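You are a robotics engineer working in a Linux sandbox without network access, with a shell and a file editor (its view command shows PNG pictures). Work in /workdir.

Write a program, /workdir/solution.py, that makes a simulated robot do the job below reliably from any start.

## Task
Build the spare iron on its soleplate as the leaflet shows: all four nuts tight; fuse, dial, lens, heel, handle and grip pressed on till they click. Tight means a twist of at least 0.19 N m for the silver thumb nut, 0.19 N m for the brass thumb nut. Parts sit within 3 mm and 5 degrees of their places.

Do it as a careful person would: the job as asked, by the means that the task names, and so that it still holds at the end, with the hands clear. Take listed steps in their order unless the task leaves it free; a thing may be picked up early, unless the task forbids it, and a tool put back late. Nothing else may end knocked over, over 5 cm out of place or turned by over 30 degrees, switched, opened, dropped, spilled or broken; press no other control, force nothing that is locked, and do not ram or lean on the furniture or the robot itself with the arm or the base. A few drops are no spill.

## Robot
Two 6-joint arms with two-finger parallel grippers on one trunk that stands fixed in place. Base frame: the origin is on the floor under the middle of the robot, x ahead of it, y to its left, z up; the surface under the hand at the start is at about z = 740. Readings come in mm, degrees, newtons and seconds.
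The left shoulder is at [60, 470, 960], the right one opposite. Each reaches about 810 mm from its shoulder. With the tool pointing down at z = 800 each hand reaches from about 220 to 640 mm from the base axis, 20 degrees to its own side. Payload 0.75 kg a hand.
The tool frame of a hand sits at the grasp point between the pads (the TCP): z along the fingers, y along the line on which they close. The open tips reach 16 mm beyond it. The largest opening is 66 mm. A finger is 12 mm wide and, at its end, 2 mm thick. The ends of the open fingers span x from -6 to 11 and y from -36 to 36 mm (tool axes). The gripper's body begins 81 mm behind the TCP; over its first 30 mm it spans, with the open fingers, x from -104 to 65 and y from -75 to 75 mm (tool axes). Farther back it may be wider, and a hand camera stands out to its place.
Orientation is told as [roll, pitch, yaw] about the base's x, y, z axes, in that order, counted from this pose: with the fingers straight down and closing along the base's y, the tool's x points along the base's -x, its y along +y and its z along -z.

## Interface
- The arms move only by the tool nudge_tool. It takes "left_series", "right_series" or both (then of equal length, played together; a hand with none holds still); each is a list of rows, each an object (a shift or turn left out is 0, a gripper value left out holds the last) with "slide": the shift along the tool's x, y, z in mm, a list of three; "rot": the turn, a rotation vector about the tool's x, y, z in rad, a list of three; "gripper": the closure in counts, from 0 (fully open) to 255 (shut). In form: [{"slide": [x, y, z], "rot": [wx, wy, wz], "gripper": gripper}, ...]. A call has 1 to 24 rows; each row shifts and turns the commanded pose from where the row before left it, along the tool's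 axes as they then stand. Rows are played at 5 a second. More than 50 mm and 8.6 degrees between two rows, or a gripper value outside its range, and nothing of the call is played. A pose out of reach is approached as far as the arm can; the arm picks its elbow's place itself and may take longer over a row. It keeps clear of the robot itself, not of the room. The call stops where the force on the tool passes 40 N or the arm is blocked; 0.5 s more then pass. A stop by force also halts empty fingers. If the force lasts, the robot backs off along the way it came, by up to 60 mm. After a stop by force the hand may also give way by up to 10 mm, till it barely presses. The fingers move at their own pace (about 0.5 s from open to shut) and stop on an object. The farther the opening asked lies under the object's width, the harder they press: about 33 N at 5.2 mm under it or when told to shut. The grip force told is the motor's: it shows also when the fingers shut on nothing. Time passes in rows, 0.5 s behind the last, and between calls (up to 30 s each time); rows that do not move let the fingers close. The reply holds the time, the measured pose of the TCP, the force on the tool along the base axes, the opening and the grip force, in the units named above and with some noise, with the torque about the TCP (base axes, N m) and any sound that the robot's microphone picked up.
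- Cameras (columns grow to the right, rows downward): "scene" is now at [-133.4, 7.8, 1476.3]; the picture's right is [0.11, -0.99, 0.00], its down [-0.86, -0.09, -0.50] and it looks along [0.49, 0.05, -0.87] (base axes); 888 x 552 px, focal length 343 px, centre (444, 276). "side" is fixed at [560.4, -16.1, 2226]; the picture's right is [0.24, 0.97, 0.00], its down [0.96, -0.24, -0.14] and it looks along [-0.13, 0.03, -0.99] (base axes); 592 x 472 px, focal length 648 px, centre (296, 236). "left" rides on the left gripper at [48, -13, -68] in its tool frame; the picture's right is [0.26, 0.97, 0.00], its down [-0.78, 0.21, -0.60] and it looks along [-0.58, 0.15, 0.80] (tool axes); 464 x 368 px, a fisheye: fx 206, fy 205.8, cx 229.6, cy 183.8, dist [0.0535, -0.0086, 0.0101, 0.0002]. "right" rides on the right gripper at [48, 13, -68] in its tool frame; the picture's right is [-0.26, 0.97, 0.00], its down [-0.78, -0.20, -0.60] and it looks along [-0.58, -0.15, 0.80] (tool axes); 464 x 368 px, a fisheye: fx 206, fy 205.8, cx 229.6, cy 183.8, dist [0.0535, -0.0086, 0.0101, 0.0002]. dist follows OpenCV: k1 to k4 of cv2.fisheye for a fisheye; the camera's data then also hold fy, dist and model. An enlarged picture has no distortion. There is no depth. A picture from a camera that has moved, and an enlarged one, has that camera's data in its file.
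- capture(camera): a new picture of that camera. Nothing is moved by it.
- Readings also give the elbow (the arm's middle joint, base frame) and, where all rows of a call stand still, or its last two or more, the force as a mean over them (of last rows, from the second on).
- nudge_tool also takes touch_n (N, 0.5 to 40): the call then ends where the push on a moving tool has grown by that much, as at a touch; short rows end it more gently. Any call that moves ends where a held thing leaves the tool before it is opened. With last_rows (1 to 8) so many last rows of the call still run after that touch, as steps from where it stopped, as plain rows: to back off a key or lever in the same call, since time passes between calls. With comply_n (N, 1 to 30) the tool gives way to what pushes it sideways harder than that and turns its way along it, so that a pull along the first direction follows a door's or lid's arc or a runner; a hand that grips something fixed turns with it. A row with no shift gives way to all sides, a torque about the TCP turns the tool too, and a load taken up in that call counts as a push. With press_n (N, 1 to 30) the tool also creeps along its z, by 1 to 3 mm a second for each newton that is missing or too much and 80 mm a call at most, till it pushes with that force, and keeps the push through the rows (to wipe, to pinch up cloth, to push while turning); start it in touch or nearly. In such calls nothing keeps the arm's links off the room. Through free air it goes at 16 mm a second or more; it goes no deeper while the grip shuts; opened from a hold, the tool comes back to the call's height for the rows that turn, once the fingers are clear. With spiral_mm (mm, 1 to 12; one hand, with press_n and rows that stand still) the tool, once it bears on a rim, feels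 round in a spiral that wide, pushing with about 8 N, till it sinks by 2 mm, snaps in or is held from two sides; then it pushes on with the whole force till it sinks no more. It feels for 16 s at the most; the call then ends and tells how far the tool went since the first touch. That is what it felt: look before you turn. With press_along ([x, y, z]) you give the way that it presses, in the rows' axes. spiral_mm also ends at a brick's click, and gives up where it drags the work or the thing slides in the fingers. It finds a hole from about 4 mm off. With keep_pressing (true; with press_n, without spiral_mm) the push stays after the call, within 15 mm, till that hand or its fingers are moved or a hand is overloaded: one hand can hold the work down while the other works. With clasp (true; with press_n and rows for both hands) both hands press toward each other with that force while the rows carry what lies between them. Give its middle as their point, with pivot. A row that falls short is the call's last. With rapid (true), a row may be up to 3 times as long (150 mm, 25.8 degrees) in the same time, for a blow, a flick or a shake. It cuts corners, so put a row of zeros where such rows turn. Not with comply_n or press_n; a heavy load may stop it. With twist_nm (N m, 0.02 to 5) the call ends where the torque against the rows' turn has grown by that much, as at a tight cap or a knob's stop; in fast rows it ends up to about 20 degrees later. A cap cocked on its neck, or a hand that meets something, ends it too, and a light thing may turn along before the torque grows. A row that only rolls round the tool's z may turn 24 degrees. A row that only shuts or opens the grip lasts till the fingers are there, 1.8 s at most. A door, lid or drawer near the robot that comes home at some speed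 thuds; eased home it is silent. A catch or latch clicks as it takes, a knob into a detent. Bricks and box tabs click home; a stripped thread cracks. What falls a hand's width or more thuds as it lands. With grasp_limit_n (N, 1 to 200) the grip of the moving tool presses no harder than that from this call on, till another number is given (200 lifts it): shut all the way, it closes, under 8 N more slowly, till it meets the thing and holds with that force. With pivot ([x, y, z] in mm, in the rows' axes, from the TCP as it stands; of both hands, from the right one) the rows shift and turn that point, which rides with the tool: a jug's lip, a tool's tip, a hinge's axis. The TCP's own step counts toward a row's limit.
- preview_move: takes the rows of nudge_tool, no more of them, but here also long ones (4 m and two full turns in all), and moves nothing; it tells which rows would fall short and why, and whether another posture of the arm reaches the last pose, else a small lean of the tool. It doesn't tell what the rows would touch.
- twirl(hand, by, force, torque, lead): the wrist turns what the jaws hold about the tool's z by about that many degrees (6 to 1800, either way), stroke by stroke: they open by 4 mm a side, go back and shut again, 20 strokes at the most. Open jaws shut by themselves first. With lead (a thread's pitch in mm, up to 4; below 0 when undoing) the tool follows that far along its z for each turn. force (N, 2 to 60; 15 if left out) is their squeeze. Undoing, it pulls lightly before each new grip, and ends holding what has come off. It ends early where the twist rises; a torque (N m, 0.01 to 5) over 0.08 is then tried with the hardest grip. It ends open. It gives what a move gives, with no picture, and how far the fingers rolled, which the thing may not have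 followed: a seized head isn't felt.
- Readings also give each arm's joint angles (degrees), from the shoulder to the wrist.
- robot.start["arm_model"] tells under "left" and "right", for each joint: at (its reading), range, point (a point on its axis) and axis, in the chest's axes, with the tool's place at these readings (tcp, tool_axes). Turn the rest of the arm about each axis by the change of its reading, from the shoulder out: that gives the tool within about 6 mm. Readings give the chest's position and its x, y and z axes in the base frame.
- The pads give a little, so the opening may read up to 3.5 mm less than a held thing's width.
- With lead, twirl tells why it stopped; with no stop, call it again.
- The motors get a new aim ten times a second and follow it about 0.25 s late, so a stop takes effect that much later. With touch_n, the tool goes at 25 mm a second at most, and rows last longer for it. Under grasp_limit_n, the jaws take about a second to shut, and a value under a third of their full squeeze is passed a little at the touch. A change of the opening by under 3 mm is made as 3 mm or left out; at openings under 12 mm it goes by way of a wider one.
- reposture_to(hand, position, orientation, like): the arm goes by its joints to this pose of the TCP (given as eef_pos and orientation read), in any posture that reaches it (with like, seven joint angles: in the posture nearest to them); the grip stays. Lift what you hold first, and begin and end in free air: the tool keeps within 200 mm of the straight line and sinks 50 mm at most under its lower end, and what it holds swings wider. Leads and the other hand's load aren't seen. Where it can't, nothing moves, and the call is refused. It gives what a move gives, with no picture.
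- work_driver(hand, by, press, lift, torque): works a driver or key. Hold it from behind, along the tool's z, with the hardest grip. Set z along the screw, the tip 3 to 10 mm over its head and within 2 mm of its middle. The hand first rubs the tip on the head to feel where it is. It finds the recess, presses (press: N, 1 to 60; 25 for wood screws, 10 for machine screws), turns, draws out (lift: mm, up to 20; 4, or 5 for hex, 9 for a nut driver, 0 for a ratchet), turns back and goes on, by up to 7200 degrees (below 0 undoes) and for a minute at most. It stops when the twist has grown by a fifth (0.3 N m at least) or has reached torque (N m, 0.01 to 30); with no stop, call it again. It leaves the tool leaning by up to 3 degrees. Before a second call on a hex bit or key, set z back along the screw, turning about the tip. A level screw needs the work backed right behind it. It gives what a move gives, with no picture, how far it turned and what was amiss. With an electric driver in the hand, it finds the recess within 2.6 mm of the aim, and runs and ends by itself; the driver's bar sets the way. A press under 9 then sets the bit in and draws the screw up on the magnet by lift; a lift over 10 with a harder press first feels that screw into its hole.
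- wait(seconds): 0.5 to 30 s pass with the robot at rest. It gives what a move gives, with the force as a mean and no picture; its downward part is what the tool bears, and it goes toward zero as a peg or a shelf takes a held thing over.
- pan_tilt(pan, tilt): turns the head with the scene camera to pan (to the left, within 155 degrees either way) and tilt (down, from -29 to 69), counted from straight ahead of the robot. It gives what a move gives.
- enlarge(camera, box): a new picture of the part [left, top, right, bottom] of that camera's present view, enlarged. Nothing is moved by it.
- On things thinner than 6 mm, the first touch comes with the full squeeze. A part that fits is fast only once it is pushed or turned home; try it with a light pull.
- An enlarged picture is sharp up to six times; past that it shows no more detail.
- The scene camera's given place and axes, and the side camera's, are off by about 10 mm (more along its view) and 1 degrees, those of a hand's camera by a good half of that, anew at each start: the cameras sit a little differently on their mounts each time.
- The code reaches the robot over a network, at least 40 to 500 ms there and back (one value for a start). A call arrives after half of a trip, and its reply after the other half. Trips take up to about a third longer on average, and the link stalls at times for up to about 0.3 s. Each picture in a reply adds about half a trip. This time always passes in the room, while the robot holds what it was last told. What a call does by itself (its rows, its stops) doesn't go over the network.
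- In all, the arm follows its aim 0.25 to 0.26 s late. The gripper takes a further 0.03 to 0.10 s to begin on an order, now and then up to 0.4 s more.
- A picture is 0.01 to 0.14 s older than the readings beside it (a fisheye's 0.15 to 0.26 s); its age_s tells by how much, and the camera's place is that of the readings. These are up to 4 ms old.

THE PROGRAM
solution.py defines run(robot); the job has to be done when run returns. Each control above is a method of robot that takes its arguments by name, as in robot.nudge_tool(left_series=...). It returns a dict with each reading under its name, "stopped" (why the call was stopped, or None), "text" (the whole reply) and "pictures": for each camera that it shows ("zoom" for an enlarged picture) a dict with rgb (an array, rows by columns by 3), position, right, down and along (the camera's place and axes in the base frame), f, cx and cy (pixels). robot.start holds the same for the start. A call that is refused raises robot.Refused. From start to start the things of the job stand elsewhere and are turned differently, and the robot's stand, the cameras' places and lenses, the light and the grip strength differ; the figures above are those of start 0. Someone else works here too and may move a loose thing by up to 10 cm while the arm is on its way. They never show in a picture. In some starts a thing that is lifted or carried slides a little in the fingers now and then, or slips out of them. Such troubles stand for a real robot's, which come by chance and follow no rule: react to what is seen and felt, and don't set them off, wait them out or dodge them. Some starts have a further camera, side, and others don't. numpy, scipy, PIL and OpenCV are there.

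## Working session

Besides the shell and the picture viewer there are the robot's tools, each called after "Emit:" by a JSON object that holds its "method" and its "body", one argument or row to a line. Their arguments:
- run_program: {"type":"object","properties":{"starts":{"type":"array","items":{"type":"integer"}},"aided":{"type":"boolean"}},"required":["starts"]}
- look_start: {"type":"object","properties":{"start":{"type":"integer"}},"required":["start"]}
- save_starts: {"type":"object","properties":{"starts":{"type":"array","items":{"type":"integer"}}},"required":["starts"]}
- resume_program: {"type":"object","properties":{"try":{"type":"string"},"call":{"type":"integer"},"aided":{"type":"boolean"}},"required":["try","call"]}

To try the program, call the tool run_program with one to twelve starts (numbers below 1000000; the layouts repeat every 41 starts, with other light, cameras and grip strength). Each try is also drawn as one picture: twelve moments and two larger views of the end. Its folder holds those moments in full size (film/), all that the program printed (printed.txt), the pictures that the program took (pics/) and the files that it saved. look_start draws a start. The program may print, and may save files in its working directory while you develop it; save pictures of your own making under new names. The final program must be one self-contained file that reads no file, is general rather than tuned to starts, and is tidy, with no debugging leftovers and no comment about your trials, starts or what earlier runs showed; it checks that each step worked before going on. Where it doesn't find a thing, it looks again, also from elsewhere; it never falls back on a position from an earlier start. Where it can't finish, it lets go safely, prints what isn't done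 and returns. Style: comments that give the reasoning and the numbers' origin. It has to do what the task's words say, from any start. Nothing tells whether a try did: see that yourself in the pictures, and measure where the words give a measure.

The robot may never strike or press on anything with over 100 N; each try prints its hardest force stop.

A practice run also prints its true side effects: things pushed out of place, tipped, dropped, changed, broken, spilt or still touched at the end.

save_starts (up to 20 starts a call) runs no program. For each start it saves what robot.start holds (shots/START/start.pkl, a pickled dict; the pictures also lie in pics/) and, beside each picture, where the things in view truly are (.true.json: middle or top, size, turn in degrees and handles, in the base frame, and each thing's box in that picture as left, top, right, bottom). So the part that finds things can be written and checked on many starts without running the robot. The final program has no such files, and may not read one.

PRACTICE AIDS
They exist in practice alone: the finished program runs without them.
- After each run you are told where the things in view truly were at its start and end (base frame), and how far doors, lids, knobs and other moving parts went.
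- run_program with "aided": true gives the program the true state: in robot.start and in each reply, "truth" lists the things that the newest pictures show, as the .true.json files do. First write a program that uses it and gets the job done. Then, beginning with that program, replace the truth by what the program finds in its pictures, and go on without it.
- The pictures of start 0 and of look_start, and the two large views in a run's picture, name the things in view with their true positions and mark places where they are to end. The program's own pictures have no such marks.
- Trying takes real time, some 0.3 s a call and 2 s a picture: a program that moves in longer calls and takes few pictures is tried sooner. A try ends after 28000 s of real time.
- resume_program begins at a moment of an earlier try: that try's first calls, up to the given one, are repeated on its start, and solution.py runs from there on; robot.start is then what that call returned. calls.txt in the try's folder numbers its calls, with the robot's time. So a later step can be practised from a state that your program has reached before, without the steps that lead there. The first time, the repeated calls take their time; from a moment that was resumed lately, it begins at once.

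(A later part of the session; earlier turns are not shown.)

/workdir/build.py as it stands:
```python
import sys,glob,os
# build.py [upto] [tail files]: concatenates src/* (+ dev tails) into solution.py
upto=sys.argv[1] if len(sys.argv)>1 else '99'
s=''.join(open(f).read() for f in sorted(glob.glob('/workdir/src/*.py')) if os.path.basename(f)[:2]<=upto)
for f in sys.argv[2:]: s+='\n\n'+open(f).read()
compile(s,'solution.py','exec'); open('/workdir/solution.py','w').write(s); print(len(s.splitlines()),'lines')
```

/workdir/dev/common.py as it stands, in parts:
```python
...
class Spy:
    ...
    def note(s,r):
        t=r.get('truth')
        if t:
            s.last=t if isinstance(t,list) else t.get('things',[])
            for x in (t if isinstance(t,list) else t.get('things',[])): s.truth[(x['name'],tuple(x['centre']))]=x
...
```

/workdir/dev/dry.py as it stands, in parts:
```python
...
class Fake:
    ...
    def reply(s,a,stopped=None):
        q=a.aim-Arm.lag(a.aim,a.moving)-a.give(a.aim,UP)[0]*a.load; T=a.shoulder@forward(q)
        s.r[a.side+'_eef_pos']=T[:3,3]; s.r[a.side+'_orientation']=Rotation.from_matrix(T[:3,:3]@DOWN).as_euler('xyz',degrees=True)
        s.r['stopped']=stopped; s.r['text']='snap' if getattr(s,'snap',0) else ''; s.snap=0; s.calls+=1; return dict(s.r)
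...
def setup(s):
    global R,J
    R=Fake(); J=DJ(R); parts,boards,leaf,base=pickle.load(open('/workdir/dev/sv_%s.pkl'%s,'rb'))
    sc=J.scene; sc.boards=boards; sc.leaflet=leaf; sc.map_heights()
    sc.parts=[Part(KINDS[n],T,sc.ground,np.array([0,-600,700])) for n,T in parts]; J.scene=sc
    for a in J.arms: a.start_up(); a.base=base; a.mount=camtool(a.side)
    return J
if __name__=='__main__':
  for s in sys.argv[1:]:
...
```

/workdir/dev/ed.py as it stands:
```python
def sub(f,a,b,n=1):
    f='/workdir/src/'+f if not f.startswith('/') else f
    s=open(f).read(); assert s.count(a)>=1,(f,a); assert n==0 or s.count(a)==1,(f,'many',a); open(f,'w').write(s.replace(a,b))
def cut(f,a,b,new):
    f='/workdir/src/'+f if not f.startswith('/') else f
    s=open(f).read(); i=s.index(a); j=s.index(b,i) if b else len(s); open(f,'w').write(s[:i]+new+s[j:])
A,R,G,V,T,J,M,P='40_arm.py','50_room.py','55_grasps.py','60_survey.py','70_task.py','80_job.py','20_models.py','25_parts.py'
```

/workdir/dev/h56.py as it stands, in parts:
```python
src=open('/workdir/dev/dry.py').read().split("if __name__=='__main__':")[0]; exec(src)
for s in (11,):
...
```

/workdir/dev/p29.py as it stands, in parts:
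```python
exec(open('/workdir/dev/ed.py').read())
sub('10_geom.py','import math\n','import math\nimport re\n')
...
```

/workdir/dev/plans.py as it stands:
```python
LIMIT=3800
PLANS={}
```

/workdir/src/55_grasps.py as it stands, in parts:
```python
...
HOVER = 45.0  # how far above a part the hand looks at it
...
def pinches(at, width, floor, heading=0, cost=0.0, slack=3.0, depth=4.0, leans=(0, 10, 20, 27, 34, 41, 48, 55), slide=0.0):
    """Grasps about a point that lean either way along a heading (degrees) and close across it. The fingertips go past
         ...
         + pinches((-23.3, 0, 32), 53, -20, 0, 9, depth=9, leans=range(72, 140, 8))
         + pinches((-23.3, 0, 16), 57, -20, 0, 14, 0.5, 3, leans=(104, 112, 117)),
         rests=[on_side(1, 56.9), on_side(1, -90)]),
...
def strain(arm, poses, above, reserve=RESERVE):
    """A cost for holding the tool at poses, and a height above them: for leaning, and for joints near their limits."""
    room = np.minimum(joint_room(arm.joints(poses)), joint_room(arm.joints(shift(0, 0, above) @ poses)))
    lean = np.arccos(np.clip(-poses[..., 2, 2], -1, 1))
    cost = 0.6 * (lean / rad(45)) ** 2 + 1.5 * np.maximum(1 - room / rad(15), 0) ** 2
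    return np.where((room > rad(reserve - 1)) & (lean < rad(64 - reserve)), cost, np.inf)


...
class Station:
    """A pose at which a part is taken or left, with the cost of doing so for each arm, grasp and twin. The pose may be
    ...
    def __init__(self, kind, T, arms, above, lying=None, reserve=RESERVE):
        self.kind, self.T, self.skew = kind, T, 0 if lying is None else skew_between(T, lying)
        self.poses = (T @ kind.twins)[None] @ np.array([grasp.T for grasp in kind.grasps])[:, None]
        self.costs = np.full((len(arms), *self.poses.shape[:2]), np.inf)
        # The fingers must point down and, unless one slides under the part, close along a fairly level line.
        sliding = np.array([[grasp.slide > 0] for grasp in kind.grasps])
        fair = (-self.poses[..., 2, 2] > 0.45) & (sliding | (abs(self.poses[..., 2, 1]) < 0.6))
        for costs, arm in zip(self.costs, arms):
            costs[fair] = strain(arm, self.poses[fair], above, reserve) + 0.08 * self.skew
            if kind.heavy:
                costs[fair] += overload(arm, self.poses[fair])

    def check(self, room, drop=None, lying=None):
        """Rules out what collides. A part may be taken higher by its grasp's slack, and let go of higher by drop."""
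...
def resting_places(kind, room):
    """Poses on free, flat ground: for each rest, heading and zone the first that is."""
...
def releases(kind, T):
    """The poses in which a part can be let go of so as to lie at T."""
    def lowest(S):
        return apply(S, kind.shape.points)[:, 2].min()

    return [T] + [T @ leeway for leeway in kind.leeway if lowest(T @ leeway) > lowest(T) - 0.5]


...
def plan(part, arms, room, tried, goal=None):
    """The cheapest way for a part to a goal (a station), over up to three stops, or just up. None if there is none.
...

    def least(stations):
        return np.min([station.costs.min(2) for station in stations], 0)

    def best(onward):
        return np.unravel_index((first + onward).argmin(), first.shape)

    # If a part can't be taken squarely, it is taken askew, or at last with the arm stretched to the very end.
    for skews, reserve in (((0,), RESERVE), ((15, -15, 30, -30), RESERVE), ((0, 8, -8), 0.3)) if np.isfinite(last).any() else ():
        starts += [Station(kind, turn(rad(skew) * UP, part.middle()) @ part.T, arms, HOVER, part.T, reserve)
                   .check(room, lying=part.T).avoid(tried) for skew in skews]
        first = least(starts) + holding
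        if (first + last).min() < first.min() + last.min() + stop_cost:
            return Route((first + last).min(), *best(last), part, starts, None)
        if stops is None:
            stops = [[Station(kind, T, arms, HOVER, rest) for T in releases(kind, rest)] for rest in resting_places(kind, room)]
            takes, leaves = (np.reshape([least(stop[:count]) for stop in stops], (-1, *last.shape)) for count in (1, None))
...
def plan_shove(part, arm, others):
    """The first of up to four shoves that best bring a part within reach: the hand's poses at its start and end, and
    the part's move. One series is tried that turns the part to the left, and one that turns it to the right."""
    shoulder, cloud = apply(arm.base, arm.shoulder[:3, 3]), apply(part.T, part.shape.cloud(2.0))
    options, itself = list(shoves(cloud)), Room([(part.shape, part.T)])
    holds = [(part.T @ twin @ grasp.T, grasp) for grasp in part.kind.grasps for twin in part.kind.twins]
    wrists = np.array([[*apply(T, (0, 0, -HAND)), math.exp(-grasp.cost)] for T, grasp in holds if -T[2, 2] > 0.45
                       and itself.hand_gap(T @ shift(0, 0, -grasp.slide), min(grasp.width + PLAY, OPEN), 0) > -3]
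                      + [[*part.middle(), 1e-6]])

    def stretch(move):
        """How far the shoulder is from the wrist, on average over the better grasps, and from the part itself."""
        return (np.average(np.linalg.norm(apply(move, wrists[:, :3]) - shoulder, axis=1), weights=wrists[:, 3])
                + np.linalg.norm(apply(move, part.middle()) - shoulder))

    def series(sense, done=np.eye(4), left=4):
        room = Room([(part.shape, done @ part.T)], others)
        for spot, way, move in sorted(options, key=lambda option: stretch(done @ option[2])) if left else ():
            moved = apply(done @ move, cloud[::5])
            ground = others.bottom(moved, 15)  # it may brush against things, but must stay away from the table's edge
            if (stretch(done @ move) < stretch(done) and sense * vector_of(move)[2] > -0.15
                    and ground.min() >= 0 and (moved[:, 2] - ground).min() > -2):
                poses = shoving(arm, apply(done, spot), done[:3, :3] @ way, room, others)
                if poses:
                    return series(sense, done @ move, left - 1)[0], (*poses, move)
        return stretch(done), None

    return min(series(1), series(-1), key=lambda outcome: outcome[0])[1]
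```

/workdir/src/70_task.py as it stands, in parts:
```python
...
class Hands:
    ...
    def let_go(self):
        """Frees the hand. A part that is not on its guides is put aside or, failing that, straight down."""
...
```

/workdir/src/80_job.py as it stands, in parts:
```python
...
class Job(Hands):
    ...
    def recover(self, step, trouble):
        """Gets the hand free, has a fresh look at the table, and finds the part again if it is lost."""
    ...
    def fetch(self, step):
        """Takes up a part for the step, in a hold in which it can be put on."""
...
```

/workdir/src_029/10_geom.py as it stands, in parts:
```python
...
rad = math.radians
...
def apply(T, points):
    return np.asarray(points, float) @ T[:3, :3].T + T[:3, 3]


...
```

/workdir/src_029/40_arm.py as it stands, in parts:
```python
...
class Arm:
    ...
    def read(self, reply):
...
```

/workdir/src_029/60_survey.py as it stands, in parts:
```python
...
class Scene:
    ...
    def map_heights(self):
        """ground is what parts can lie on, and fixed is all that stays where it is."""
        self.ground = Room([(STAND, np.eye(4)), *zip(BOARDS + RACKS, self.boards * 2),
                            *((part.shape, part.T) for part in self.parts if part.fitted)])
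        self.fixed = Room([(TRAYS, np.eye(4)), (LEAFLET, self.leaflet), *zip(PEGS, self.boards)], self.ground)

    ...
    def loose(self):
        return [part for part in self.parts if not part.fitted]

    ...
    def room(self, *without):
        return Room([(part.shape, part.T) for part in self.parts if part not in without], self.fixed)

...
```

```bash
cd /workdir && export OMP_NUM_THREADS=1 OPENBLAS_NUM_THREADS=1 && cat > dev/h57.py <<'E'
src=open('/workdir/dev/dry.py').read().split("if __name__=='__main__':")[0]; exec(src)
for s in (11,):
    J=setup(s); st=[x for x in J.steps if x.name=='heel'][0]
    for x in J.steps:
        if x is st: break
        p=[p for p in J.scene.loose() if p.kind is x.kind][0]; p.T=x.home; p.fitted=True
    J.scene.map_heights(); heel=[p for p in J.scene.loose() if p.name=='heel'][0]; room=J.scene.room(heel); arm=J.arms[1]
    goal=Station(st.kind,st.home,J.arms,st.over+14).check(room,st.drop)
    for a in (0,1): print(' goal',a,[(g,round(c,1)) for g,c in enumerate(goal.costs[a].min(1)) if np.isfinite(c)])
    for i,g in enumerate(st.kind.grasps):
        if np.isfinite(goal.costs[:,i]).any(): print(i,g.cost,g.T[:3,2].round(2),g.T[:3,0].round(2))
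    r=plan(heel,J.arms,room,[],goal); print(r and (r.cost,r.arm,st.kind.grasps.index(r.grasp),r.target))
    r=plan(heel,J.arms,room,[]); print(r and (r.cost,r.arm,st.kind.grasps.index(r.grasp),r.target))
    takes=np.zeros((2,108),bool)
    for rest in resting_places(st.kind,room):
        takes|=np.isfinite(Station(st.kind,rest,J.arms,HOVER,rest).check(room).costs[:,:,0])
    print([np.nonzero(t)[0] for t in takes])
E
python3 dev/h57.py | head -50
```

```text
 goal 0 [(54, np.float64(0.7)), (55, np.float64(0.5)), (56, np.float64(0.7)), (57, np.float64(0.7)), (58, np.float64(0.9)), (59, np.float64(0.9))]
 goal 1 [(4, np.float64(0.5)), (5, np.float64(0.5)), (6, np.float64(0.4)), (7, np.float64(0.4)), (8, np.float64(0.5)), (9, np.float64(1.0)), (53, np.float64(1.2)), (54, np.float64(0.5)), (55, np.float64(0.5)), (56, np.float64(0.7)), (57, np.float64(0.7)), (58, np.float64(0.9)), (59, np.float64(0.9))]
4 8 [-0.66  0.   -0.75] [-0.75  0.    0.66]
5 8 [-0.66  0.   -0.75] [ 0.75  0.   -0.66]
6 8 [-0.56  0.   -0.83] [-0.83  0.    0.56]
7 8 [-0.56  0.   -0.83] [ 0.83  0.   -0.56]
8 8 [-0.45  0.   -0.89] [-0.89  0.    0.45]
9 8 [-0.45  0.   -0.89] [ 0.89  0.   -0.45]
53 1.0 [ 0.    0.56 -0.83] [-0.    0.83  0.56]
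54 1.0 [ 0.    0.66 -0.75] [-0.   -0.75 -0.66]
55 1.0 [ 0.    0.66 -0.75] [-0.    0.75  0.66]
56 1.0 [ 0.    0.74 -0.67] [-0.   -0.67 -0.74]
57 1.0 [ 0.    0.74 -0.67] [-0.    0.67  0.74]
58 1.0 [ 0.    0.82 -0.57] [-0.   -0.57 -0.82]
59 1.0 [ 0.    0.82 -0.57] [-0.    0.57  0.82]
None
(np.float64(16.624556700209986), np.int64(1), 106, None)
[array([  0,   1,   2,   3,   4,   5,   6,  38,  39,  40,  41,  42,  43,  44,  45,  46,  47,  48,  49,  50,  51,  78,  79,  80,  81,  82,  83,  84,  85,  86,  87,  88,  89, 102, 103, 104, 105, 106]), array([  0,   1,   2,   3,   4,   5,   6,  38,  39,  40,  41,  42,  43,  44,  45,  46,  47,  48,  49,  50,  51,  78,  79,  80,  81,  82,  83,  84,  85,  86,  87,  88,  89, 102, 103, 104, 105, 106])]
```

```bash
cd /workdir && export OMP_NUM_THREADS=1 OPENBLAS_NUM_THREADS=1 && cat >> dev/h57.py <<'E'
    kind=st.kind; rests=list(resting_places(kind,room))
    S=[[Station(kind,T,J.arms,HOVER,rest).check(room) for T in releases(kind,rest)] for rest in rests]
    TK=np.array([np.isfinite(s[0].costs[:,:,0]) for s in S]); LV=np.array([np.any([np.isfinite(x.costs[:,:,0]) for x in s],0) for s in S])
    have=np.zeros((2,108),bool); have[1,106]=True
    for n in range(5):
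        ks=(LV&have).any((1,2)); have=have|TK[ks].any(0); print(n,ks.sum(),[np.nonzero(t)[0].tolist() for t in have],(have&np.isfinite(goal.costs[:,:,0])).any())
    for k in np.nonzero(TK[:,1,4:7].any(1))[0]: print(apply(rests[k],kind.shape.middle).round(),rests[k][:3,2].round(1),np.nonzero(TK[k,1])[0],np.nonzero(LV[k,1])[0])
E
python3 dev/h57.py | tail -n +18 | cut -c1-330 | head -30
```

```text
[array([  0,   1,   2,   3,   4,   5,   6,  38,  39,  40,  41,  42,  43,  44,  45,  46,  47,  48,  49,  50,  51,  78,  79,  80,  81,  82,  83,  84,  85,  86,  87,  88,  89, 102, 103, 104, 105, 106]), array([  0,   1,   2,   3,   4,   5,   6,  38,  39,  40,  41,  42,  43,  44,  45,  46,  47,  48,  49,  50,  51,  78,  79,  80,  81
0 54 [[38, 39, 40, 41, 42, 43, 44, 45, 46, 47, 48, 49, 50, 51, 78, 79, 80, 81, 82, 83, 84, 85, 86, 87, 88, 89, 102, 103, 104, 105, 106], [38, 39, 40, 41, 42, 43, 44, 45, 46, 47, 48, 49, 50, 51, 78, 79, 80, 81, 82, 83, 84, 85, 86, 87, 88, 89, 102, 103, 104, 105, 106]] False
1 136 [[38, 39, 40, 41, 42, 43, 44, 45, 46, 47, 48, 49, 50, 51, 78, 79, 80, 81, 82, 83, 84, 85, 86, 87, 88, 89, 102, 103, 104, 105, 106], [38, 39, 40, 41, 42, 43, 44, 45, 46, 47, 48, 49, 50, 51, 78, 79, 80, 81, 82, 83, 84, 85, 86, 87, 88, 89, 102, 103, 104, 105, 106]] False
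2 136 [[38, 39, 40, 41, 42, 43, 44, 45, 46, 47, 48, 49, 50, 51, 78, 79, 80, 81, 82, 83, 84, 85, 86, 87, 88, 89, 102, 103, 104, 105, 106], [38, 39, 40, 41, 42, 43, 44, 45, 46, 47, 48, 49, 50, 51, 78, 79, 80, 81, 82, 83, 84, 85, 86, 87, 88, 89, 102, 103, 104, 105, 106]] False
3 136 [[38, 39, 40, 41, 42, 43, 44, 45, 46, 47, 48, 49, 50, 51, 78, 79, 80, 81, 82, 83, 84, 85, 86, 87, 88, 89, 102, 103, 104, 105, 106], [38, 39, 40, 41, 42, 43, 44, 45, 46, 47, 48, 49, 50, 51, 78, 79, 80, 81, 82, 83, 84, 85, 86, 87, 88, 89, 102, 103, 104, 105, 106]] False
4 136 [[38, 39, 40, 41, 42, 43, 44, 45, 46, 47, 48, 49, 50, 51, 78, 79, 80, 81, 82, 83, 84, 85, 86, 87, 88, 89, 102, 103, 104, 105, 106], [38, 39, 40, 41, 42, 43, 44, 45, 46, 47, 48, 49, 50, 51, 78, 79, 80, 81, 82, 83, 84, 85, 86, 87, 88, 89, 102, 103, 104, 105, 106]] False
[  60. -165.   19.] [-1.  0.  0.] [0 1 2 3 4 5 6] [0 1 2 3 4 5 6]
[  90. -165.   19.] [-1.  0.  0.] [0 1 2 3 4 5 6] [0 1 2 3 4 5 6]
[230. -60.  26.] [-1.  0.  0.] [0 1 2 3 4 6] [0 1 2 3 4 6]
[340.  40.  26.] [-1.  0.  0.] [0 1 2 3 4 5 6] [0 1 2 3 4 5 6]
[   0. -165.   19.] [-0.9 -0.3  0. ] [0 1 2 3 4 5] [0 1 2 3 4 5]
[  60. -165.   19.] [-0.9 -0.3  0. ] [0 1 2 3 4 5 6] [0 1 2 3 4 5 6]
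[270. -60.  26.] [-0.9 -0.3  0. ] [0 1 2 3 4 5 6] [0 1 2 3 4 5 6]
[340.  40.  26.] [-0.9 -0.3  0. ] [0 1 2 3 4 5 6] [0 1 2 3 4 5 6]
[   0. -165.   19.] [-0.8 -0.6  0. ] [0 1 2 3 4 5 6] [0 1 2 3 4 5 6]
[  60. -165.   19.] [-0.8 -0.6  0. ] [0 1 2 3 4 5 6] [0 1 2 3 4 5 6]
[340.  40.  26.] [-0.8 -0.6  0. ] [0 1 2 3 4 5 6] [0 1 2 3 4 5 6]
[   0. -165.   19.] [-0.5 -0.9  0. ] [0 1 2 3 4 5 6] [0 1 2 3 4 5 6]
[ -60. -165.   19.] [-0.5 -0.9  0. ] [0 1 2 3 4 5 6] [0 1 2 3 4 5 6]
[  60. -165.   19.] [-0.5 -0.9  0. ] [0 1 2 3 4 5 6] [0 1 2 3 4 5 6]
[ -90. -165.   19.] [-0.5 -0.9  0. ] [0 1 2 3 4 5 6] [0 1 2 3 4 5 6]
[340. -10.  26.] [-0.5 -0.9  0. ] [0 2 4 6] [0 2 4 6]
[   0. -165.   19.] [-0.2 -1.   0. ] [0 1 2 3 4] [0 1 2 3 4]
[ -60. -165.   19.] [-0.2 -1.   0. ] [0 1 2 3 4] [0 1 2 3 4]
[  60. -165.   19.] [-0.2 -1.   0. ] [0 1 2 3 4] [0 1 2 3 4]
[ -90. -165.   19.] [-0.2 -1.   0. ] [0 1 2 3 4] [0 1 2 3 4]
[  90. -165.   19.] [-0.2 -1.   0. ] [0 1 2 3 4] [0 1 2 3 4]
[   0. -165.   19.] [ 0.2 -1.   0. ] [0 1 2 3 4] [0 1 2 3 4]
[ -60. -165.   19.] [ 0.2 -1.   0. ] [0 1 2 3 4] [0 1 2 3 4]
[  60. -165.   19.] [ 0.2 -1.   0. ] [0 1 2 3 4] [0 1 2 3 4]
```

```bash
cd /workdir && export OMP_NUM_THREADS=1 OPENBLAS_NUM_THREADS=1 && python3 - <<'E'
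exec(open('dev/ed.py').read())
sub(G,"lean < rad(64 - reserve)","lean < rad(70 - reserve)")
sub(G,"(-self.poses[..., 2, 2] > 0.45)","(-self.poses[..., 2, 2] > 0.38)")
sub(G,"if -T[2, 2] > 0.45","if -T[2, 2] > 0.38")
E
python3 build.py 99 dev/common.py dev/note.py dev/plans.py dev/e15.py; (V=1 python3 dev/dry.py 11 | grep -i "heel" | grep -v "hoist\|eased" | head -30) & (V=1 python3 dev/dry.py 7 | grep -i "heel"| head -30); wait
```

```text
2994 lines
t1394 route heel 21.7 1 104 [  -3. -165.    9.]
t1415 grasp heel -0.5 [ 0. -0. -1.] 66.0 [ 24.  66.  47.  13.  13. -14.]
t1417 width heel 57 57
t1437 route heel 2.0 0 44 False
t1459 grasp heel -0.5 [-0. -0. -0.] 28.6 [ -27.   29.  135. -105.   51. -109.]
t1460 width heel 6.6 6.6
t1484 entry heel -0.5 9.0 [ 0.  0. -0.] 0.0
t1484 seat heel -0.5 0.0 [ 0.  0. -0.]
t1492 check heel 0.0 0.0 0.0 False
t1492 press heel 0 0.0 0.0 0.0
t1514 check heel 0.0 0.0 0.0 True
7 jig [479. 142.] 1726s 717 calls cpu 20: insula c3.4; silver l180/0; silver l180/0; skirt x2; brass  x2 l180/0; brass  l180/0; heel x2 g104 g44 P0/0/0; dial x2
t1643 route heel 23.5 1 106 [343. -60.  17.]
t1661 grasp heel -0.5 [ 0. -0. -1.] 66.0 [  9.  70.  43. -55.  19.  63.]
t1662 width heel 57 57
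t1679 route heel 2.8 1 55 False
t1696 grasp heel -0.5 [-0. -0. -0.] 28.6 [-27.  35. 129. 102.  61.  84.]
t1697 width heel 6.6 6.6
t1727 entry heel -0.5 9.0 [-0.  0. -0.] 0.0
t1727 seat heel -0.5 0.0 [-0.  0. -0.]
t1736 check heel 0.0 0.0 0.0 False
t1736 press heel 1 20.0 0.0 0.1
t1762 check heel 0.0 0.0 0.0 True
11 jig [ 530. -111.] 1943s 794 calls cpu 23: elemen x2; insula x2; pressu x2; silver r125/20; silver r180/0; termin c3.9; thermo x2; spacer x2; fuse x2; brass  r140/34; brass  r180/0; heel x2 c2.8 g106 g55 P1/20/0; grip c3.5
```

```bash
cd /workdir && cat > dev/plans.py <<'E'
LIMIT=900
def heel_only(job):
    step=[s for s in job.steps if s.name=='heel'][0]; trouble=None
    for _ in range(12):
        try:
            if trouble: job.recover(step,trouble)
            trouble=None
            job.fetch(step); print('heel in hold',step.kind.grasps.index(job.grasp),'t',job.active.reply['clock']); job.let_go(); return
        except Trouble as e:
            note('TROUBLE',step,e); trouble=e
    print('heel FAILED')
PLANS={None:[heel_only]}
E
python3 build.py 99 dev/common.py dev/note.py dev/plans.py dev/e15.py
```

```text
3004 lines
```

Emit:
{"method": "run_program", "body": {
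  "starts": [52,11,93,134,48,7],
  "aided": true
}}

```text
start 52: the program ran to its end; ended at 491 s after 292 calls; force stops 0; side effects: none; picture: runs/030_start52/film.png
truly, at the start (base frame, mm): brown heating element middle [452.0, 249.0, 758.0], turned -90.0 degrees; white insulating plate middle [540.0, 249.0, 758.0], turned -90.0 degrees; black pressure plate middle [697.0, 288.0, 757.0], turned 7.0 degrees; white spacer middle [366.0, 387.0, 748.0], turned 91.0 degrees; white spacer middle [494.0, 33.0, 747.0], turned 2.0 degrees; blue thermostat middle [703.0, 166.0, 760.0], turned -107.0 degrees; white terminal block middle [575.0, 65.0, 758.0], turned 131.0 degrees; teal skirt middle [606.0, -385.0, 760.0], turned -90.0 degrees; cream hood middle [470.0, -382.0, 767.0], turned -90.0 degrees; silver thumb nut middle [324.0, 186.0, 745.0], turned 77.0 degrees; silver thumb nut middle [367.0, 94.0, 753.0], turned -89.0 degrees; red fuse middle [595.0, 290.0, 755.0], turned 158.0 degrees; brass thumb nut middle [358.0, -446.0, 753.0], turned -10.0 degrees; brass thumb nut middle [371.0, -544.0, 753.0], turned -90.0 degrees; heat dial middle [486.0, -532.0, 754.0], turned 10.0 degrees; orange lamp lens middle [412.0, -518.0, 754.0], turned -75.0 degrees
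truly, at the end (base frame, mm): brown heating element middle [452.0, 249.0, 758.0], turned -90.0 degrees; white insulating plate middle [540.0, 249.0, 758.0], turned -90.0 degrees; black pressure plate middle [697.0, 288.0, 757.0], turned 7.0 degrees; white spacer middle [366.0, 387.0, 748.0], turned 91.0 degrees; white spacer middle [494.0, 33.0, 747.0], turned 2.0 degrees; blue thermostat middle [703.0, 166.0, 760.0], turned -107.0 degrees; white terminal block middle [575.0, 65.0, 758.0], turned 131.0 degrees; teal skirt middle [606.0, -385.0, 760.0], turned -90.0 degrees; cream hood middle [470.0, -382.0, 767.0], turned -90.0 degrees; silver thumb nut middle [324.0, 186.0, 745.0], turned 77.0 degrees; silver thumb nut middle [367.0, 94.0, 753.0], turned -89.0 degrees; red fuse middle [595.0, 290.0, 755.0], turned 158.0 degrees; brass thumb nut middle [358.0, -446.0, 753.0], turned -10.0 degrees; brass thumb nut middle [371.0, -544.0, 753.0], turned -90.0 degrees; heat dial middle [486.0, -532.0, 754.0], turned 10.0 degrees; orange lamp lens middle [412.0, -518.0, 754.0], turned -75.0 degrees
heel FAILED
 cpu 66 mem 337

start 11: the program ran to its end; ended at 374 s after 290 calls; force stops 0; side effects: none; picture: runs/030_start11/film.png
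truly, at the start (base frame, mm): brown heating element middle [452.0, 249.0, 758.0], turned -90.0 degrees; white insulating plate middle [540.0, 249.0, 758.0], turned -90.0 degrees; black pressure plate middle [697.0, 288.0, 757.0], turned 7.0 degrees; white spacer middle [366.0, 387.0, 748.0], turned 91.0 degrees; white spacer middle [494.0, 33.0, 747.0], turned 2.0 degrees; blue thermostat middle [703.0, 166.0, 760.0], turned -107.0 degrees; white terminal block middle [575.0, 65.0, 758.0], turned 131.0 degrees; teal skirt middle [606.0, -385.0, 760.0], turned -90.0 degrees; cream hood middle [470.0, -382.0, 767.0], turned -90.0 degrees; silver thumb nut middle [324.0, 186.0, 745.0], turned 77.0 degrees; silver thumb nut middle [367.0, 94.0, 753.0], turned -89.0 degrees; red fuse middle [595.0, 290.0, 755.0], turned 158.0 degrees; brass thumb nut middle [358.0, -446.0, 753.0], turned -10.0 degrees; brass thumb nut middle [371.0, -544.0, 753.0], turned -90.0 degrees; heat dial middle [486.0, -532.0, 754.0], turned 10.0 degrees; orange lamp lens middle [412.0, -518.0, 754.0], turned -75.0 degrees
truly, at the end (base frame, mm): brown heating element middle [452.0, 249.0, 758.0], turned -90.0 degrees; white insulating plate middle [540.0, 249.0, 758.0], turned -90.0 degrees; black pressure plate middle [697.0, 288.0, 757.0], turned 7.0 degrees; white spacer middle [366.0, 387.0, 748.0], turned 91.0 degrees; white spacer middle [494.0, 33.0, 747.0], turned 2.0 degrees; blue thermostat middle [703.0, 166.0, 760.0], turned -107.0 degrees; white terminal block middle [575.0, 65.0, 758.0], turned 131.0 degrees; teal skirt middle [606.0, -385.0, 760.0], turned -90.0 degrees; cream hood middle [470.0, -382.0, 767.0], turned -90.0 degrees; silver thumb nut middle [324.0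, 186.0, 745.0], turned 77.0 degrees; silver thumb nut middle [367.0, 94.0, 753.0], turned -89.0 degrees; red fuse middle [595.0, 290.0, 755.0], turned 158.0 degrees; brass thumb nut middle [358.0, -446.0, 753.0], turned -10.0 degrees; brass thumb nut middle [371.0, -544.0, 753.0], turned -90.0 degrees; heat dial middle [486.0, -532.0, 754.0], turned 10.0 degrees; orange lamp lens middle [412.0, -518.0, 754.0], turned -75.0 degrees
heel FAILED
 cpu 68 mem 337

start 93: the program ran to its end; ended at 401 s after 364 calls; force stops 0; side effects: none; picture: runs/030_start93/film.png
truly, at the start (base frame, mm): brown heating element middle [452.0, 249.0, 758.0], turned -90.0 degrees; white insulating plate middle [540.0, 249.0, 758.0], turned -90.0 degrees; black pressure plate middle [697.0, 288.0, 757.0], turned 7.0 degrees; white spacer middle [366.0, 387.0, 748.0], turned 91.0 degrees; white spacer middle [494.0, 33.0, 747.0], turned 2.0 degrees; blue thermostat middle [703.0, 166.0, 760.0], turned -107.0 degrees; white terminal block middle [575.0, 65.0, 758.0], turned 131.0 degrees; teal skirt middle [606.0, -385.0, 760.0], turned -90.0 degrees; cream hood middle [470.0, -382.0, 767.0], turned -90.0 degrees; silver thumb nut middle [324.0, 186.0, 745.0], turned 77.0 degrees; silver thumb nut middle [367.0, 94.0, 753.0], turned -89.0 degrees; red fuse middle [595.0, 290.0, 755.0], turned 158.0 degrees; brass thumb nut middle [358.0, -446.0, 753.0], turned -10.0 degrees; brass thumb nut middle [371.0, -544.0, 753.0], turned -90.0 degrees; heat dial middle [486.0, -532.0, 754.0], turned 10.0 degrees; orange lamp lens middle [412.0, -518.0, 754.0], turned -75.0 degrees
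truly, at the end (base frame, mm): brown heating element middle [452.0, 249.0, 758.0], turned -90.0 degrees; white insulating plate middle [540.0, 249.0, 758.0], turned -90.0 degrees; black pressure plate middle [697.0, 288.0, 757.0], turned 7.0 degrees; white spacer middle [366.0, 387.0, 748.0], turned 91.0 degrees; white spacer middle [494.0, 33.0, 747.0], turned 2.0 degrees; blue thermostat middle [703.0, 166.0, 760.0], turned -107.0 degrees; white terminal block middle [575.0, 65.0, 758.0], turned 131.0 degrees; teal skirt middle [606.0, -385.0, 760.0], turned -90.0 degrees; cream hood middle [470.0, -382.0, 767.0], turned -90.0 degrees; silver thumb nut middle [324.0, 186.0, 745.0], turned 77.0 degrees; silver thumb nut middle [367.0, 94.0, 753.0], turned -89.0 degrees; red fuse middle [595.0, 290.0, 755.0], turned 158.0 degrees; brass thumb nut middle [358.0, -446.0, 753.0], turned -10.0 degrees; brass thumb nut middle [371.0, -544.0, 753.0], turned -90.0 degrees; heat dial middle [486.0, -532.0, 754.0], turned 10.0 degrees; orange lamp lens middle [412.0, -518.0, 754.0], turned -75.0 degrees
heel in hold 2 t 378.4
 cpu 101 mem 337

start 134: the program ran to its end; ended at 446 s after 312 calls; force stops 0; side effects: none; picture: runs/030_start134/film.png
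truly, at the start (base frame, mm): brown heating element middle [452.0, 249.0, 758.0], turned -90.0 degrees; white insulating plate middle [540.0, 249.0, 758.0], turned -90.0 degrees; black pressure plate middle [697.0, 288.0, 757.0], turned 7.0 degrees; white spacer middle [366.0, 387.0, 748.0], turned 91.0 degrees; white spacer middle [494.0, 33.0, 747.0], turned 2.0 degrees; blue thermostat middle [703.0, 166.0, 760.0], turned -107.0 degrees; white terminal block middle [575.0, 65.0, 758.0], turned 131.0 degrees; teal skirt middle [606.0, -385.0, 760.0], turned -90.0 degrees; cream hood middle [470.0, -382.0, 767.0], turned -90.0 degrees; silver thumb nut middle [324.0, 186.0, 745.0], turned 77.0 degrees; silver thumb nut middle [367.0, 94.0, 753.0], turned -89.0 degrees; red fuse middle [595.0, 290.0, 755.0], turned 158.0 degrees; brass thumb nut middle [358.0, -446.0, 753.0], turned -10.0 degrees; brass thumb nut middle [371.0, -544.0, 753.0], turned -90.0 degrees; heat dial middle [486.0, -532.0, 754.0], turned 10.0 degrees; orange lamp lens middle [412.0, -518.0, 754.0], turned -75.0 degrees
truly, at the end (base frame, mm): brown heating element middle [452.0, 249.0, 758.0], turned -90.0 degrees; white insulating plate middle [540.0, 249.0, 758.0], turned -90.0 degrees; black pressure plate middle [697.0, 288.0, 757.0], turned 7.0 degrees; white spacer middle [366.0, 387.0, 748.0], turned 91.0 degrees; white spacer middle [494.0, 33.0, 747.0], turned 2.0 degrees; blue thermostat middle [703.0, 166.0, 760.0], turned -107.0 degrees; white terminal block middle [575.0, 65.0, 758.0], turned 131.0 degrees; teal skirt middle [606.0, -385.0, 760.0], turned -90.0 degrees; cream hood middle [470.0, -382.0, 767.0], turned -90.0 degrees; silver thumb nut middle [324.0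, 186.0, 745.0], turned 77.0 degrees; silver thumb nut middle [367.0, 94.0, 753.0], turned -89.0 degrees; red fuse middle [595.0, 290.0, 755.0], turned 158.0 degrees; brass thumb nut middle [358.0, -446.0, 753.0], turned -10.0 degrees; brass thumb nut middle [371.0, -544.0, 753.0], turned -90.0 degrees; heat dial middle [486.0, -532.0, 754.0], turned 10.0 degrees; orange lamp lens middle [412.0, -518.0, 754.0], turned -75.0 degrees
heel FAILED
 cpu 72 mem 338

start 48: the program ran to its end; ended at 485 s after 402 calls; force stops 0; side effects: none; picture: runs/030_start48/film.png
truly, at the start (base frame, mm): brown heating element middle [389.0, 505.0, 758.0], turned -87.0 degrees; white insulating plate middle [477.0, 511.0, 758.0], turned -87.0 degrees; black pressure plate middle [532.0, 537.0, 761.0], turned 99.0 degrees; white spacer middle [329.0, 396.0, 756.0], turned 101.0 degrees; white spacer middle [311.0, 310.0, 756.0], turned -81.0 degrees; blue thermostat middle [633.0, 513.0, 760.0], turned -177.0 degrees; white terminal block middle [568.0, 347.0, 758.0], turned -87.0 degrees; teal skirt middle [557.0, -125.0, 760.0], turned -90.0 degrees; cream hood middle [421.0, -123.0, 767.0], turned -90.0 degrees; silver thumb nut middle [399.0, 398.0, 753.0], turned 76.0 degrees; silver thumb nut middle [382.0, 336.0, 753.0], turned -87.0 degrees; red fuse middle [560.0, 396.0, 755.0], turned -132.0 degrees; brass thumb nut middle [322.0, -227.0, 753.0], turned -90.0 degrees; brass thumb nut middle [308.0, -284.0, 753.0], turned -14.0 degrees; heat dial middle [464.0, -297.0, 754.0], turned -1.0 degrees; orange lamp lens middle [417.0, -303.0, 754.0], turned -72.0 degrees
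truly, at the end (base frame, mm): brown heating element middle [389.0, 505.0, 758.0], turned -87.0 degrees; white insulating plate middle [477.0, 511.0, 758.0], turned -87.0 degrees; black pressure plate middle [532.0, 537.0, 761.0], turned 99.0 degrees; white spacer middle [329.0, 396.0, 756.0], turned 101.0 degrees; white spacer middle [311.0, 310.0, 756.0], turned -81.0 degrees; blue thermostat middle [633.0, 513.0, 760.0], turned -177.0 degrees; white terminal block middle [568.0, 347.0, 758.0], turned -87.0 degrees; teal skirt middle [557.0, -125.0, 760.0], turned -90.0 degrees; cream hood middle [421.0, -123.0, 767.0], turned -90.0 degrees; silver thumb nut middle [399.0, 398.0, 753.0], turned 76.0 degrees; silver thumb nut middle [382.0, 336.0, 753.0], turned -87.0 degrees; red fuse middle [560.0, 396.0, 755.0], turned -132.0 degrees; brass thumb nut middle [322.0, -227.0, 753.0], turned -90.0 degrees; brass thumb nut middle [308.0, -284.0, 753.0], turned -14.0 degrees; heat dial middle [464.0, -297.0, 754.0], turned -1.0 degrees; orange lamp lens middle [417.0, -303.0, 754.0], turned -72.0 degrees
heel in hold 44 t 462.8
 cpu 77 mem 341

start 7: the program ran to its end; ended at 165 s after 110 calls; force stops 0; side effects: none; picture: runs/030_start7/film.png
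truly, at the start (base frame, mm): brown heating element middle [389.0, 505.0, 758.0], turned -87.0 degrees; white insulating plate middle [477.0, 511.0, 758.0], turned -87.0 degrees; black pressure plate middle [532.0, 537.0, 761.0], turned 99.0 degrees; white spacer middle [329.0, 396.0, 756.0], turned 101.0 degrees; white spacer middle [311.0, 310.0, 756.0], turned -81.0 degrees; blue thermostat middle [633.0, 513.0, 760.0], turned -177.0 degrees; white terminal block middle [568.0, 347.0, 758.0], turned -87.0 degrees; teal skirt middle [557.0, -125.0, 760.0], turned -90.0 degrees; cream hood middle [421.0, -123.0, 767.0], turned -90.0 degrees; silver thumb nut middle [399.0, 398.0, 753.0], turned 76.0 degrees; silver thumb nut middle [382.0, 336.0, 753.0], turned -87.0 degrees; red fuse middle [560.0, 396.0, 755.0], turned -132.0 degrees; brass thumb nut middle [322.0, -227.0, 753.0], turned -90.0 degrees; brass thumb nut middle [308.0, -284.0, 753.0], turned -14.0 degrees; heat dial middle [464.0, -297.0, 754.0], turned -1.0 degrees; orange lamp lens middle [417.0, -303.0, 754.0], turned -72.0 degrees
truly, at the end (base frame, mm): brown heating element middle [389.0, 505.0, 758.0], turned -87.0 degrees; white insulating plate middle [477.0, 511.0, 758.0], turned -87.0 degrees; black pressure plate middle [532.0, 537.0, 761.0], turned 99.0 degrees; white spacer middle [329.0, 396.0, 756.0], turned 101.0 degrees; white spacer middle [311.0, 310.0, 756.0], turned -81.0 degrees; blue thermostat middle [633.0, 513.0, 760.0], turned -177.0 degrees; white terminal block middle [568.0, 347.0, 758.0], turned -87.0 degrees; teal skirt middle [557.0, -125.0, 760.0], turned -90.0 degrees; cream hood middle [421.0, -123.0, 767.0], turned -90.0 degrees; silver thumb nut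 middle [399.0, 398.0, 753.0], turned 76.0 degrees; silver thumb nut middle [382.0, 336.0, 753.0], turned -87.0 degrees; red fuse middle [560.0, 396.0, 755.0], turned -132.0 degrees; brass thumb nut middle [322.0, -227.0, 753.0], turned -90.0 degrees; brass thumb nut middle [308.0, -284.0, 753.0], turned -14.0 degrees; heat dial middle [464.0, -297.0, 754.0], turned -1.0 degrees; orange lamp lens middle [417.0, -303.0, 754.0], turned -72.0 degrees
heel in hold 44 t 145.7
 cpu 29 mem 343
```

```bash
cd /workdir; for s in 52 11 93 134 48 7; do echo == $s; grep -E "route|shove|grasp|width|TROUBLE|hold |hoist " runs/030_start$s/notes.txt | cut -c1-150 | head -24; done
```

```text
== 52
#32 t73 r route heel 23.9 1 106 [  60.6 -131.7    9.2]
#44 t92 r grasp heel -0.8 [ 0.2 -0.4 -0.8] 66.0 [  5.9  67.7  48.1 -50.8   6.5  53.2]
#45 t94 r width heel 64.3 57
#46 t96 r TROUBLE heel the fingers did not shut on the heel
#55 t0 - route heel 28.0 1 106 [  60.6 -131.7    9.2]
#65 t127 r grasp heel -0.5 [ 1.  -0.2 -0.5] 66.0 [  8.1  69.1  44.5 -59.9  15.7  67.6]
#66 t129 r width heel 62.2 57
#67 t131 r TROUBLE heel the fingers did not shut on the heel
#76 t0 - route heel 32.5 1 106 [  -2.6 -167.2    9.2]
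#87 t163 r grasp heel -2.7 [ 0.2 -0.7 -2.7] 66.0 [  8.   69.3  44.7 -61.   15.5  68.9]
#88 t165 r width heel 63.9 57
#89 t166 r TROUBLE heel the fingers did not shut on the heel
#98 t0 - route heel 37.0 1 106 [  -2.6 -167.2    9.2]
#109 t199 r grasp heel -1.6 [ 0.4 -1.  -1.6] 66.0 [  8.2  69.1  44.8 -61.4  16.   69.1]
#110 t201 r width heel 63.6 57
#111 t203 r TROUBLE heel the fingers did not shut on the heel
#120 t0 - route heel 41.5 1 106 [  -2.6 -167.2    9.2]
#132 t236 r grasp heel -2.8 [-0.1 -1.1 -2.8] 66.0 [  8.3  69.3  44.6 -61.4  16.3  69.6]
#133 t238 r width heel 64.3 57
#134 t240 r TROUBLE heel the fingers did not shut on the heel
#143 t0 - route heel 46.0 1 106 [  -2.6 -167.2    9.2]
#155 t273 r grasp heel -2.4 [ 0.6 -0.7 -2.4] 66.0 [  8.2  69.5  44.3 -61.5  16.5  69.7]
#156 t275 r width heel 63.9 57
#157 t277 r TROUBLE heel the fingers did not shut on the heel
== 11
#31 t60 r route heel 24.0 1 106 [  -2.6 -167.2    9.2]
#42 t74 r grasp heel -0.9 [ 0.1  0.2 -0.9] 66.0 [  6.   67.8  47.7 -48.1   7.   50.5]
#43 t76 r width heel 63.5 57
#44 t77 r TROUBLE heel the fingers did not shut on the heel
#53 t0 - route heel 28.0 1 106 [  -2.6 -167.2    9.2]
#65 t102 r grasp heel -1.4 [-0.5  1.  -1.4] 66.0 [  8.2  69.6  43.8 -59.8  15.8  66.9]
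#66 t104 r width heel 62.8 57
#67 t105 r TROUBLE heel the fingers did not shut on the heel
#76 t0 - route heel 32.5 1 106 [  -2.6 -167.2    9.2]
#86 t128 r grasp heel -1.1 [ 0.5 -0.9 -1.1] 66.0 [  8.2  69.   44.7 -59.6  15.9  66.8]
#87 t129 r width heel 63.5 57
#88 t130 r TROUBLE heel the fingers did not shut on the heel
#97 t0 - route heel 37.0 1 106 [  -2.6 -167.2    9.2]
#108 t153 r grasp heel -2.6 [-0.3 -0.8 -2.6] 66.0 [  8.2  69.1  45.  -60.3  15.3  67.6]
#109 t154 r width heel 63.9 57
#110 t156 r TROUBLE heel the fingers did not shut on the heel
#119 t0 - route heel 41.4 1 106 [  -2.6 -167.2    9.2]
#130 t179 r grasp heel 0.1 [ 0.9 -0.4  0.1] 66.0 [  8.1  68.7  45.4 -61.2  15.2  68.3]
#131 t181 r width heel 62.3 57
#132 t183 r TROUBLE heel the fingers did not shut on the heel
#141 t0 - route heel 45.9 1 106 [  -2.6 -167.2    9.2]
#152 t207 r grasp heel -2.1 [ 0.5 -0.  -2.1] 66.0 [  8.1  69.1  44.7 -60.2  15.7  67.7]
#153 t209 r width heel 63.7 57
#154 t210 r TROUBLE heel the fingers did not shut on the heel
== 93
#38 t59 r route heel 23.9 1 106 [  -2.6 -167.2    9.2]
#53 t76 r grasp heel -1.4 [ 0.5 -0.6 -1.4] 66.0 [  5.9  67.6  48.  -45.    7.   47.2]
#54 t78 r width heel 64.7 57
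#55 t79 r TROUBLE heel the fingers did not shut on the heel
#70 t0 - route heel 27.9 1 106 [  -2.6 -167.2    9.2]
#81 t106 r grasp heel -2.1 [ 0.4 -1.2 -2.1] 66.0 [  8.5  68.7  45.6 -63.1  17.4  70.3]
#82 t108 r width heel 63.8 57
#83 t108 r TROUBLE heel the fingers did not shut on the heel
#98 t0 - route heel 32.4 1 106 [  -2.6 -167.2    9.2]
#109 t133 r grasp heel -0.4 [ 1.4  0.3 -0.4] 66.0 [  8.2  67.7  47.5 -65.9  15.6  73.5]
#110 t135 r width heel 63.6 57
#111 t136 r TROUBLE heel the fingers did not shut on the heel
#126 t0 - route heel 36.5 1 104 [  89.4 -168.3    9.2]
#141 t163 r grasp heel -1.5 [ 0.1 -0.3 -1.5] 66.0 [  8.   68.8  42.2 -41.7  20.7  49.2]
#142 t164 r width heel 64.7 57
#143 t165 r TROUBLE heel the fingers did not shut on the heel
#158 t0 - route heel 41.0 1 104 [  89.4 -168.3    9.2]
#172 t192 r grasp heel -0.6 [-0.4 -0.8 -0.6] 66.0 [  7.9  67.5  45.1 -44.6  19.   51.8]
#173 t193 r width heel 63.2 57
#174 t194 r TROUBLE heel the fingers did not shut on the heel
#189 t0 - route heel 41.0 1 106 [  -2.6 -167.2    9.2]
#200 t217 r grasp heel -1.4 [-0.4 -1.8 -1.4] 66.0 [  8.2  66.5  50.1 -67.8  15.1  75.3]
#201 t218 r width heel 64.7 57
#202 t220 r TROUBLE heel the fingers did not shut on the heel
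== 134
#33 t72 r route heel 24.0 1 106 [  -2.6 -167.2    9.2]
#45 t89 r grasp heel 0.1 [-0.6  0.   0.1] 66.0 [  5.5  68.1  46.4 -31.1   7.   33.4]
#46 t91 r width heel 62.4 57
#47 t92 r TROUBLE heel the fingers did not shut on the heel
#57 t0 - route heel 28.0 1 106 [  -2.6 -167.2    9.2]
#70 t123 r grasp heel -1.9 [ 0.6 -0.7 -1.9] 66.0 [  7.9  69.4  44.2 -58.2  15.4  65.1]
#71 t124 r width heel 63.0 57
#72 t126 r TROUBLE heel the fingers did not shut on the heel
#82 t0 - route heel 32.5 1 106 [  -2.6 -167.2    9.2]
#93 t153 r grasp heel -2.5 [ 0.2 -1.  -2.5] 66.0 [  7.8  69.3  44.3 -57.1  15.4  63.9]
#94 t155 r width heel 63.7 57
#95 t157 r TROUBLE heel the fingers did not shut on the heel
#105 t0 - route heel 37.0 1 106 [  -2.6 -167.2    9.2]
#116 t186 r grasp heel -2.2 [-0.5 -0.4 -2.2] 66.0 [  7.7  69.1  44.8 -58.1  14.7  65.3]
#117 t187 r width heel 63.4 57
#118 t189 r TROUBLE heel the fingers did not shut on the heel
#128 t0 - route heel 41.4 1 106 [  -2.6 -167.2    9.2]
#140 t219 r grasp heel -0.8 [ 0.9 -1.4 -0.8] 66.0 [  7.8  68.6  45.5 -59.9  15.2  66.6]
#141 t220 r width heel 63.4 57
#142 t222 r TROUBLE heel the fingers did not shut on the heel
#152 t0 - route heel 45.9 1 106 [  -2.6 -167.2    9.2]
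#167 t253 r grasp heel -1.5 [ 0.7 -0.6 -1.5] 66.0 [  7.6  68.4  46.2 -60.9  14.4  67.8]
#168 t255 r width heel 62.7 57
#169 t256 r TROUBLE heel the fingers did not shut on the heel
== 48
#36 t73 r route heel 21.4 1 102 [  -3.4 -165.     9.2]
#49 t90 r grasp heel -1.3 [ 0.8 -0.2 -1.3] 66.0 [ 24.9  68.4  38.4   4.6  25.9 -10.2]
#50 t91 r width heel 62.6 57
#51 t92 r TROUBLE heel the fingers did not shut on the heel
#65 t0 - route heel 26.2 1 104 [  -3.4 -165.     9.2]
#76 t118 r grasp heel -2.1 [ 0.1 -0.8 -2.1] 66.0 [ 25.1  64.5  51.3  10.4   9.  -16.3]
#77 t120 r width heel 63.6 57
#78 t121 r TROUBLE heel the fingers did not shut on the heel
#92 t0 - route heel 30.9 1 104 [  -3.4 -165.     9.2]
#106 t149 r grasp heel -0.2 [ 1.1 -0.5 -0.2] 66.0 [25.3 63.9 52.1  4.4  8.6 -9.9]
#107 t150 r width heel 63.0 57
#108 t151 r TROUBLE heel the fingers did not shut on the heel
#122 t0 - route heel 34.9 1 102 [  -3.4 -165.     9.2]
#132 t177 r grasp heel -1.7 [ 0.6 -1.1 -1.7] 66.0 [25.1 67.3 40.8  3.1 24.6 -8.8]
#133 t179 r width heel 63.0 57
#134 t180 r TROUBLE heel the fingers did not shut on the heel
#148 t0 - route heel 39.4 1 102 [  -3.4 -165.     9.2]
#160 t207 r grasp heel -0.2 [ 0.6 -0.3 -0.2] 66.0 [25.2 66.6 42.7  2.5 22.5 -8.3]
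#161 t209 r width heel 63.0 57
#162 t210 r TROUBLE heel the fingers did not shut on the heel
#176 t0 - route heel 43.8 1 102 [  -3.4 -165.     9.2]
#191 t239 r grasp heel -3.6 [ 0.5 -1.3 -3.6] 66.0 [25.1 67.1 41.7  2.8 23.7 -8.6]
#192 t241 r width heel 64.5 57
#193 t242 r TROUBLE heel the fingers did not shut on the heel
== 7
#31 t63 r route heel 21.6 1 104 [  -3.4 -165.     9.2]
#43 t78 r grasp heel 0.1 [ 0.8 -0.8  0.1] 66.0 [ 24.8  64.3  52.3  19.8   7.3 -25.1]
#44 t79 r width heel 63.2 57
#45 t80 r TROUBLE heel the fingers did not shut on the heel
#54 t0 - route heel 26.0 1 102 [  -3.4 -165.     9.2]
#64 t103 r grasp heel -0.8 [ 1.3 -0.7 -0.8] 66.0 [25.1 67.9 39.6  2.6 25.3 -8.4]
#65 t104 r width heel 60.6 57
#67 t107 r hoist  3.2 [-0.  -0.4 -0.2] 587.2 734.8 None
#68 t107 r hold heel [3] sup 0.77 n218 step [ 0.2 -0.7 -0.4] [0.2 0.6 0.3]
#73 t114 r hold heel [4] sup 0.74 n374 step [0.3 0.  0. ] [-0.1  0.1 -0.1]
#79 t122 r route heel 2.0 0 44 False
#93 t143 l grasp heel 0.0 [-0.1  1.  -0.2] 28.6 [ -27.7   29.5  135.2 -108.    50.1 -107. ]
#94 t144 l width heel 6.0 6.6
#95 t146 l hoist  0.0 [ 0.  -0.2 -3.2] 280.4 388.0 None
#96 t146 l hold heel [6] sup 0.64 n246 step [-0.2  0.7  0.5] [-0.  -0.5  0.1]
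#100 t149 l hold heel [7] sup 0.67 n489 step [-0.1 -0.1 -0.2] [-0.3  0.1 -0.2]
```

```bash
cd /workdir && export OMP_NUM_THREADS=1 OPENBLAS_NUM_THREADS=1 && python3 - <<'E'
exec(open('dev/ed.py').read())
sub(G,"pinches((-23.3, 0, 16), 57, -20, 0, 14, 0.5, 3, leans=(104, 112, 117))","pinches((-23.3, 0, 17.5), 60.1, -20, 0, 14, 0.5, 2.5, leans=(104, 112, 117))")
sub(G,"((0, 8, -8), 0.3)","((0, 4, -4), 0.3)")
E
sed -i 's/LIMIT=900/LIMIT=420/' dev/plans.py; python3 build.py 99 dev/common.py dev/note.py dev/plans.py dev/e15.py; grep -E "route|shove|grasp|width|TROUBLE|hold |hoist " runs/030_start93/notes.txt | tail -12 | cut -c1-150
```

```text
3004 lines
#294 t317 r TROUBLE heel no hand can get at the heel
#308 t0 - route heel 
#312 t332 r route heel 
#312 t332 r shove heel [504.9  85.3  21.9] [509.8 132.5   6. ] [528.3  81.8   6. ] [503.8  54.3  21.9] -25.9
#321 t353 r shoved heel [0.7 1.5 0. ]
#323 t356 r TROUBLE heel no hand can get at the heel
#337 t0 - route heel 10.4 1 2 False
#345 t376 r grasp heel -0.8 [ 0.7  1.4 -0.8] 58.0 [ -32.3   66.5   42.7   40.7   92.6 -121.6]
#346 t377 r width heel 35.3 36
#347 t378 r hoist  0.0 [ 1.   0.2 -4.1] 583.9 540.9 None
#348 t378 r hold heel [12] sup 0.59 n267 step [-0.7 -0.2 -0.5] [-0.5  0.3  1.5]
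#353 t387 r hold heel [13] sup 0.60 n507 step [1.  0.6 0.2] [ 2.3 -3.9 -1.5]
```

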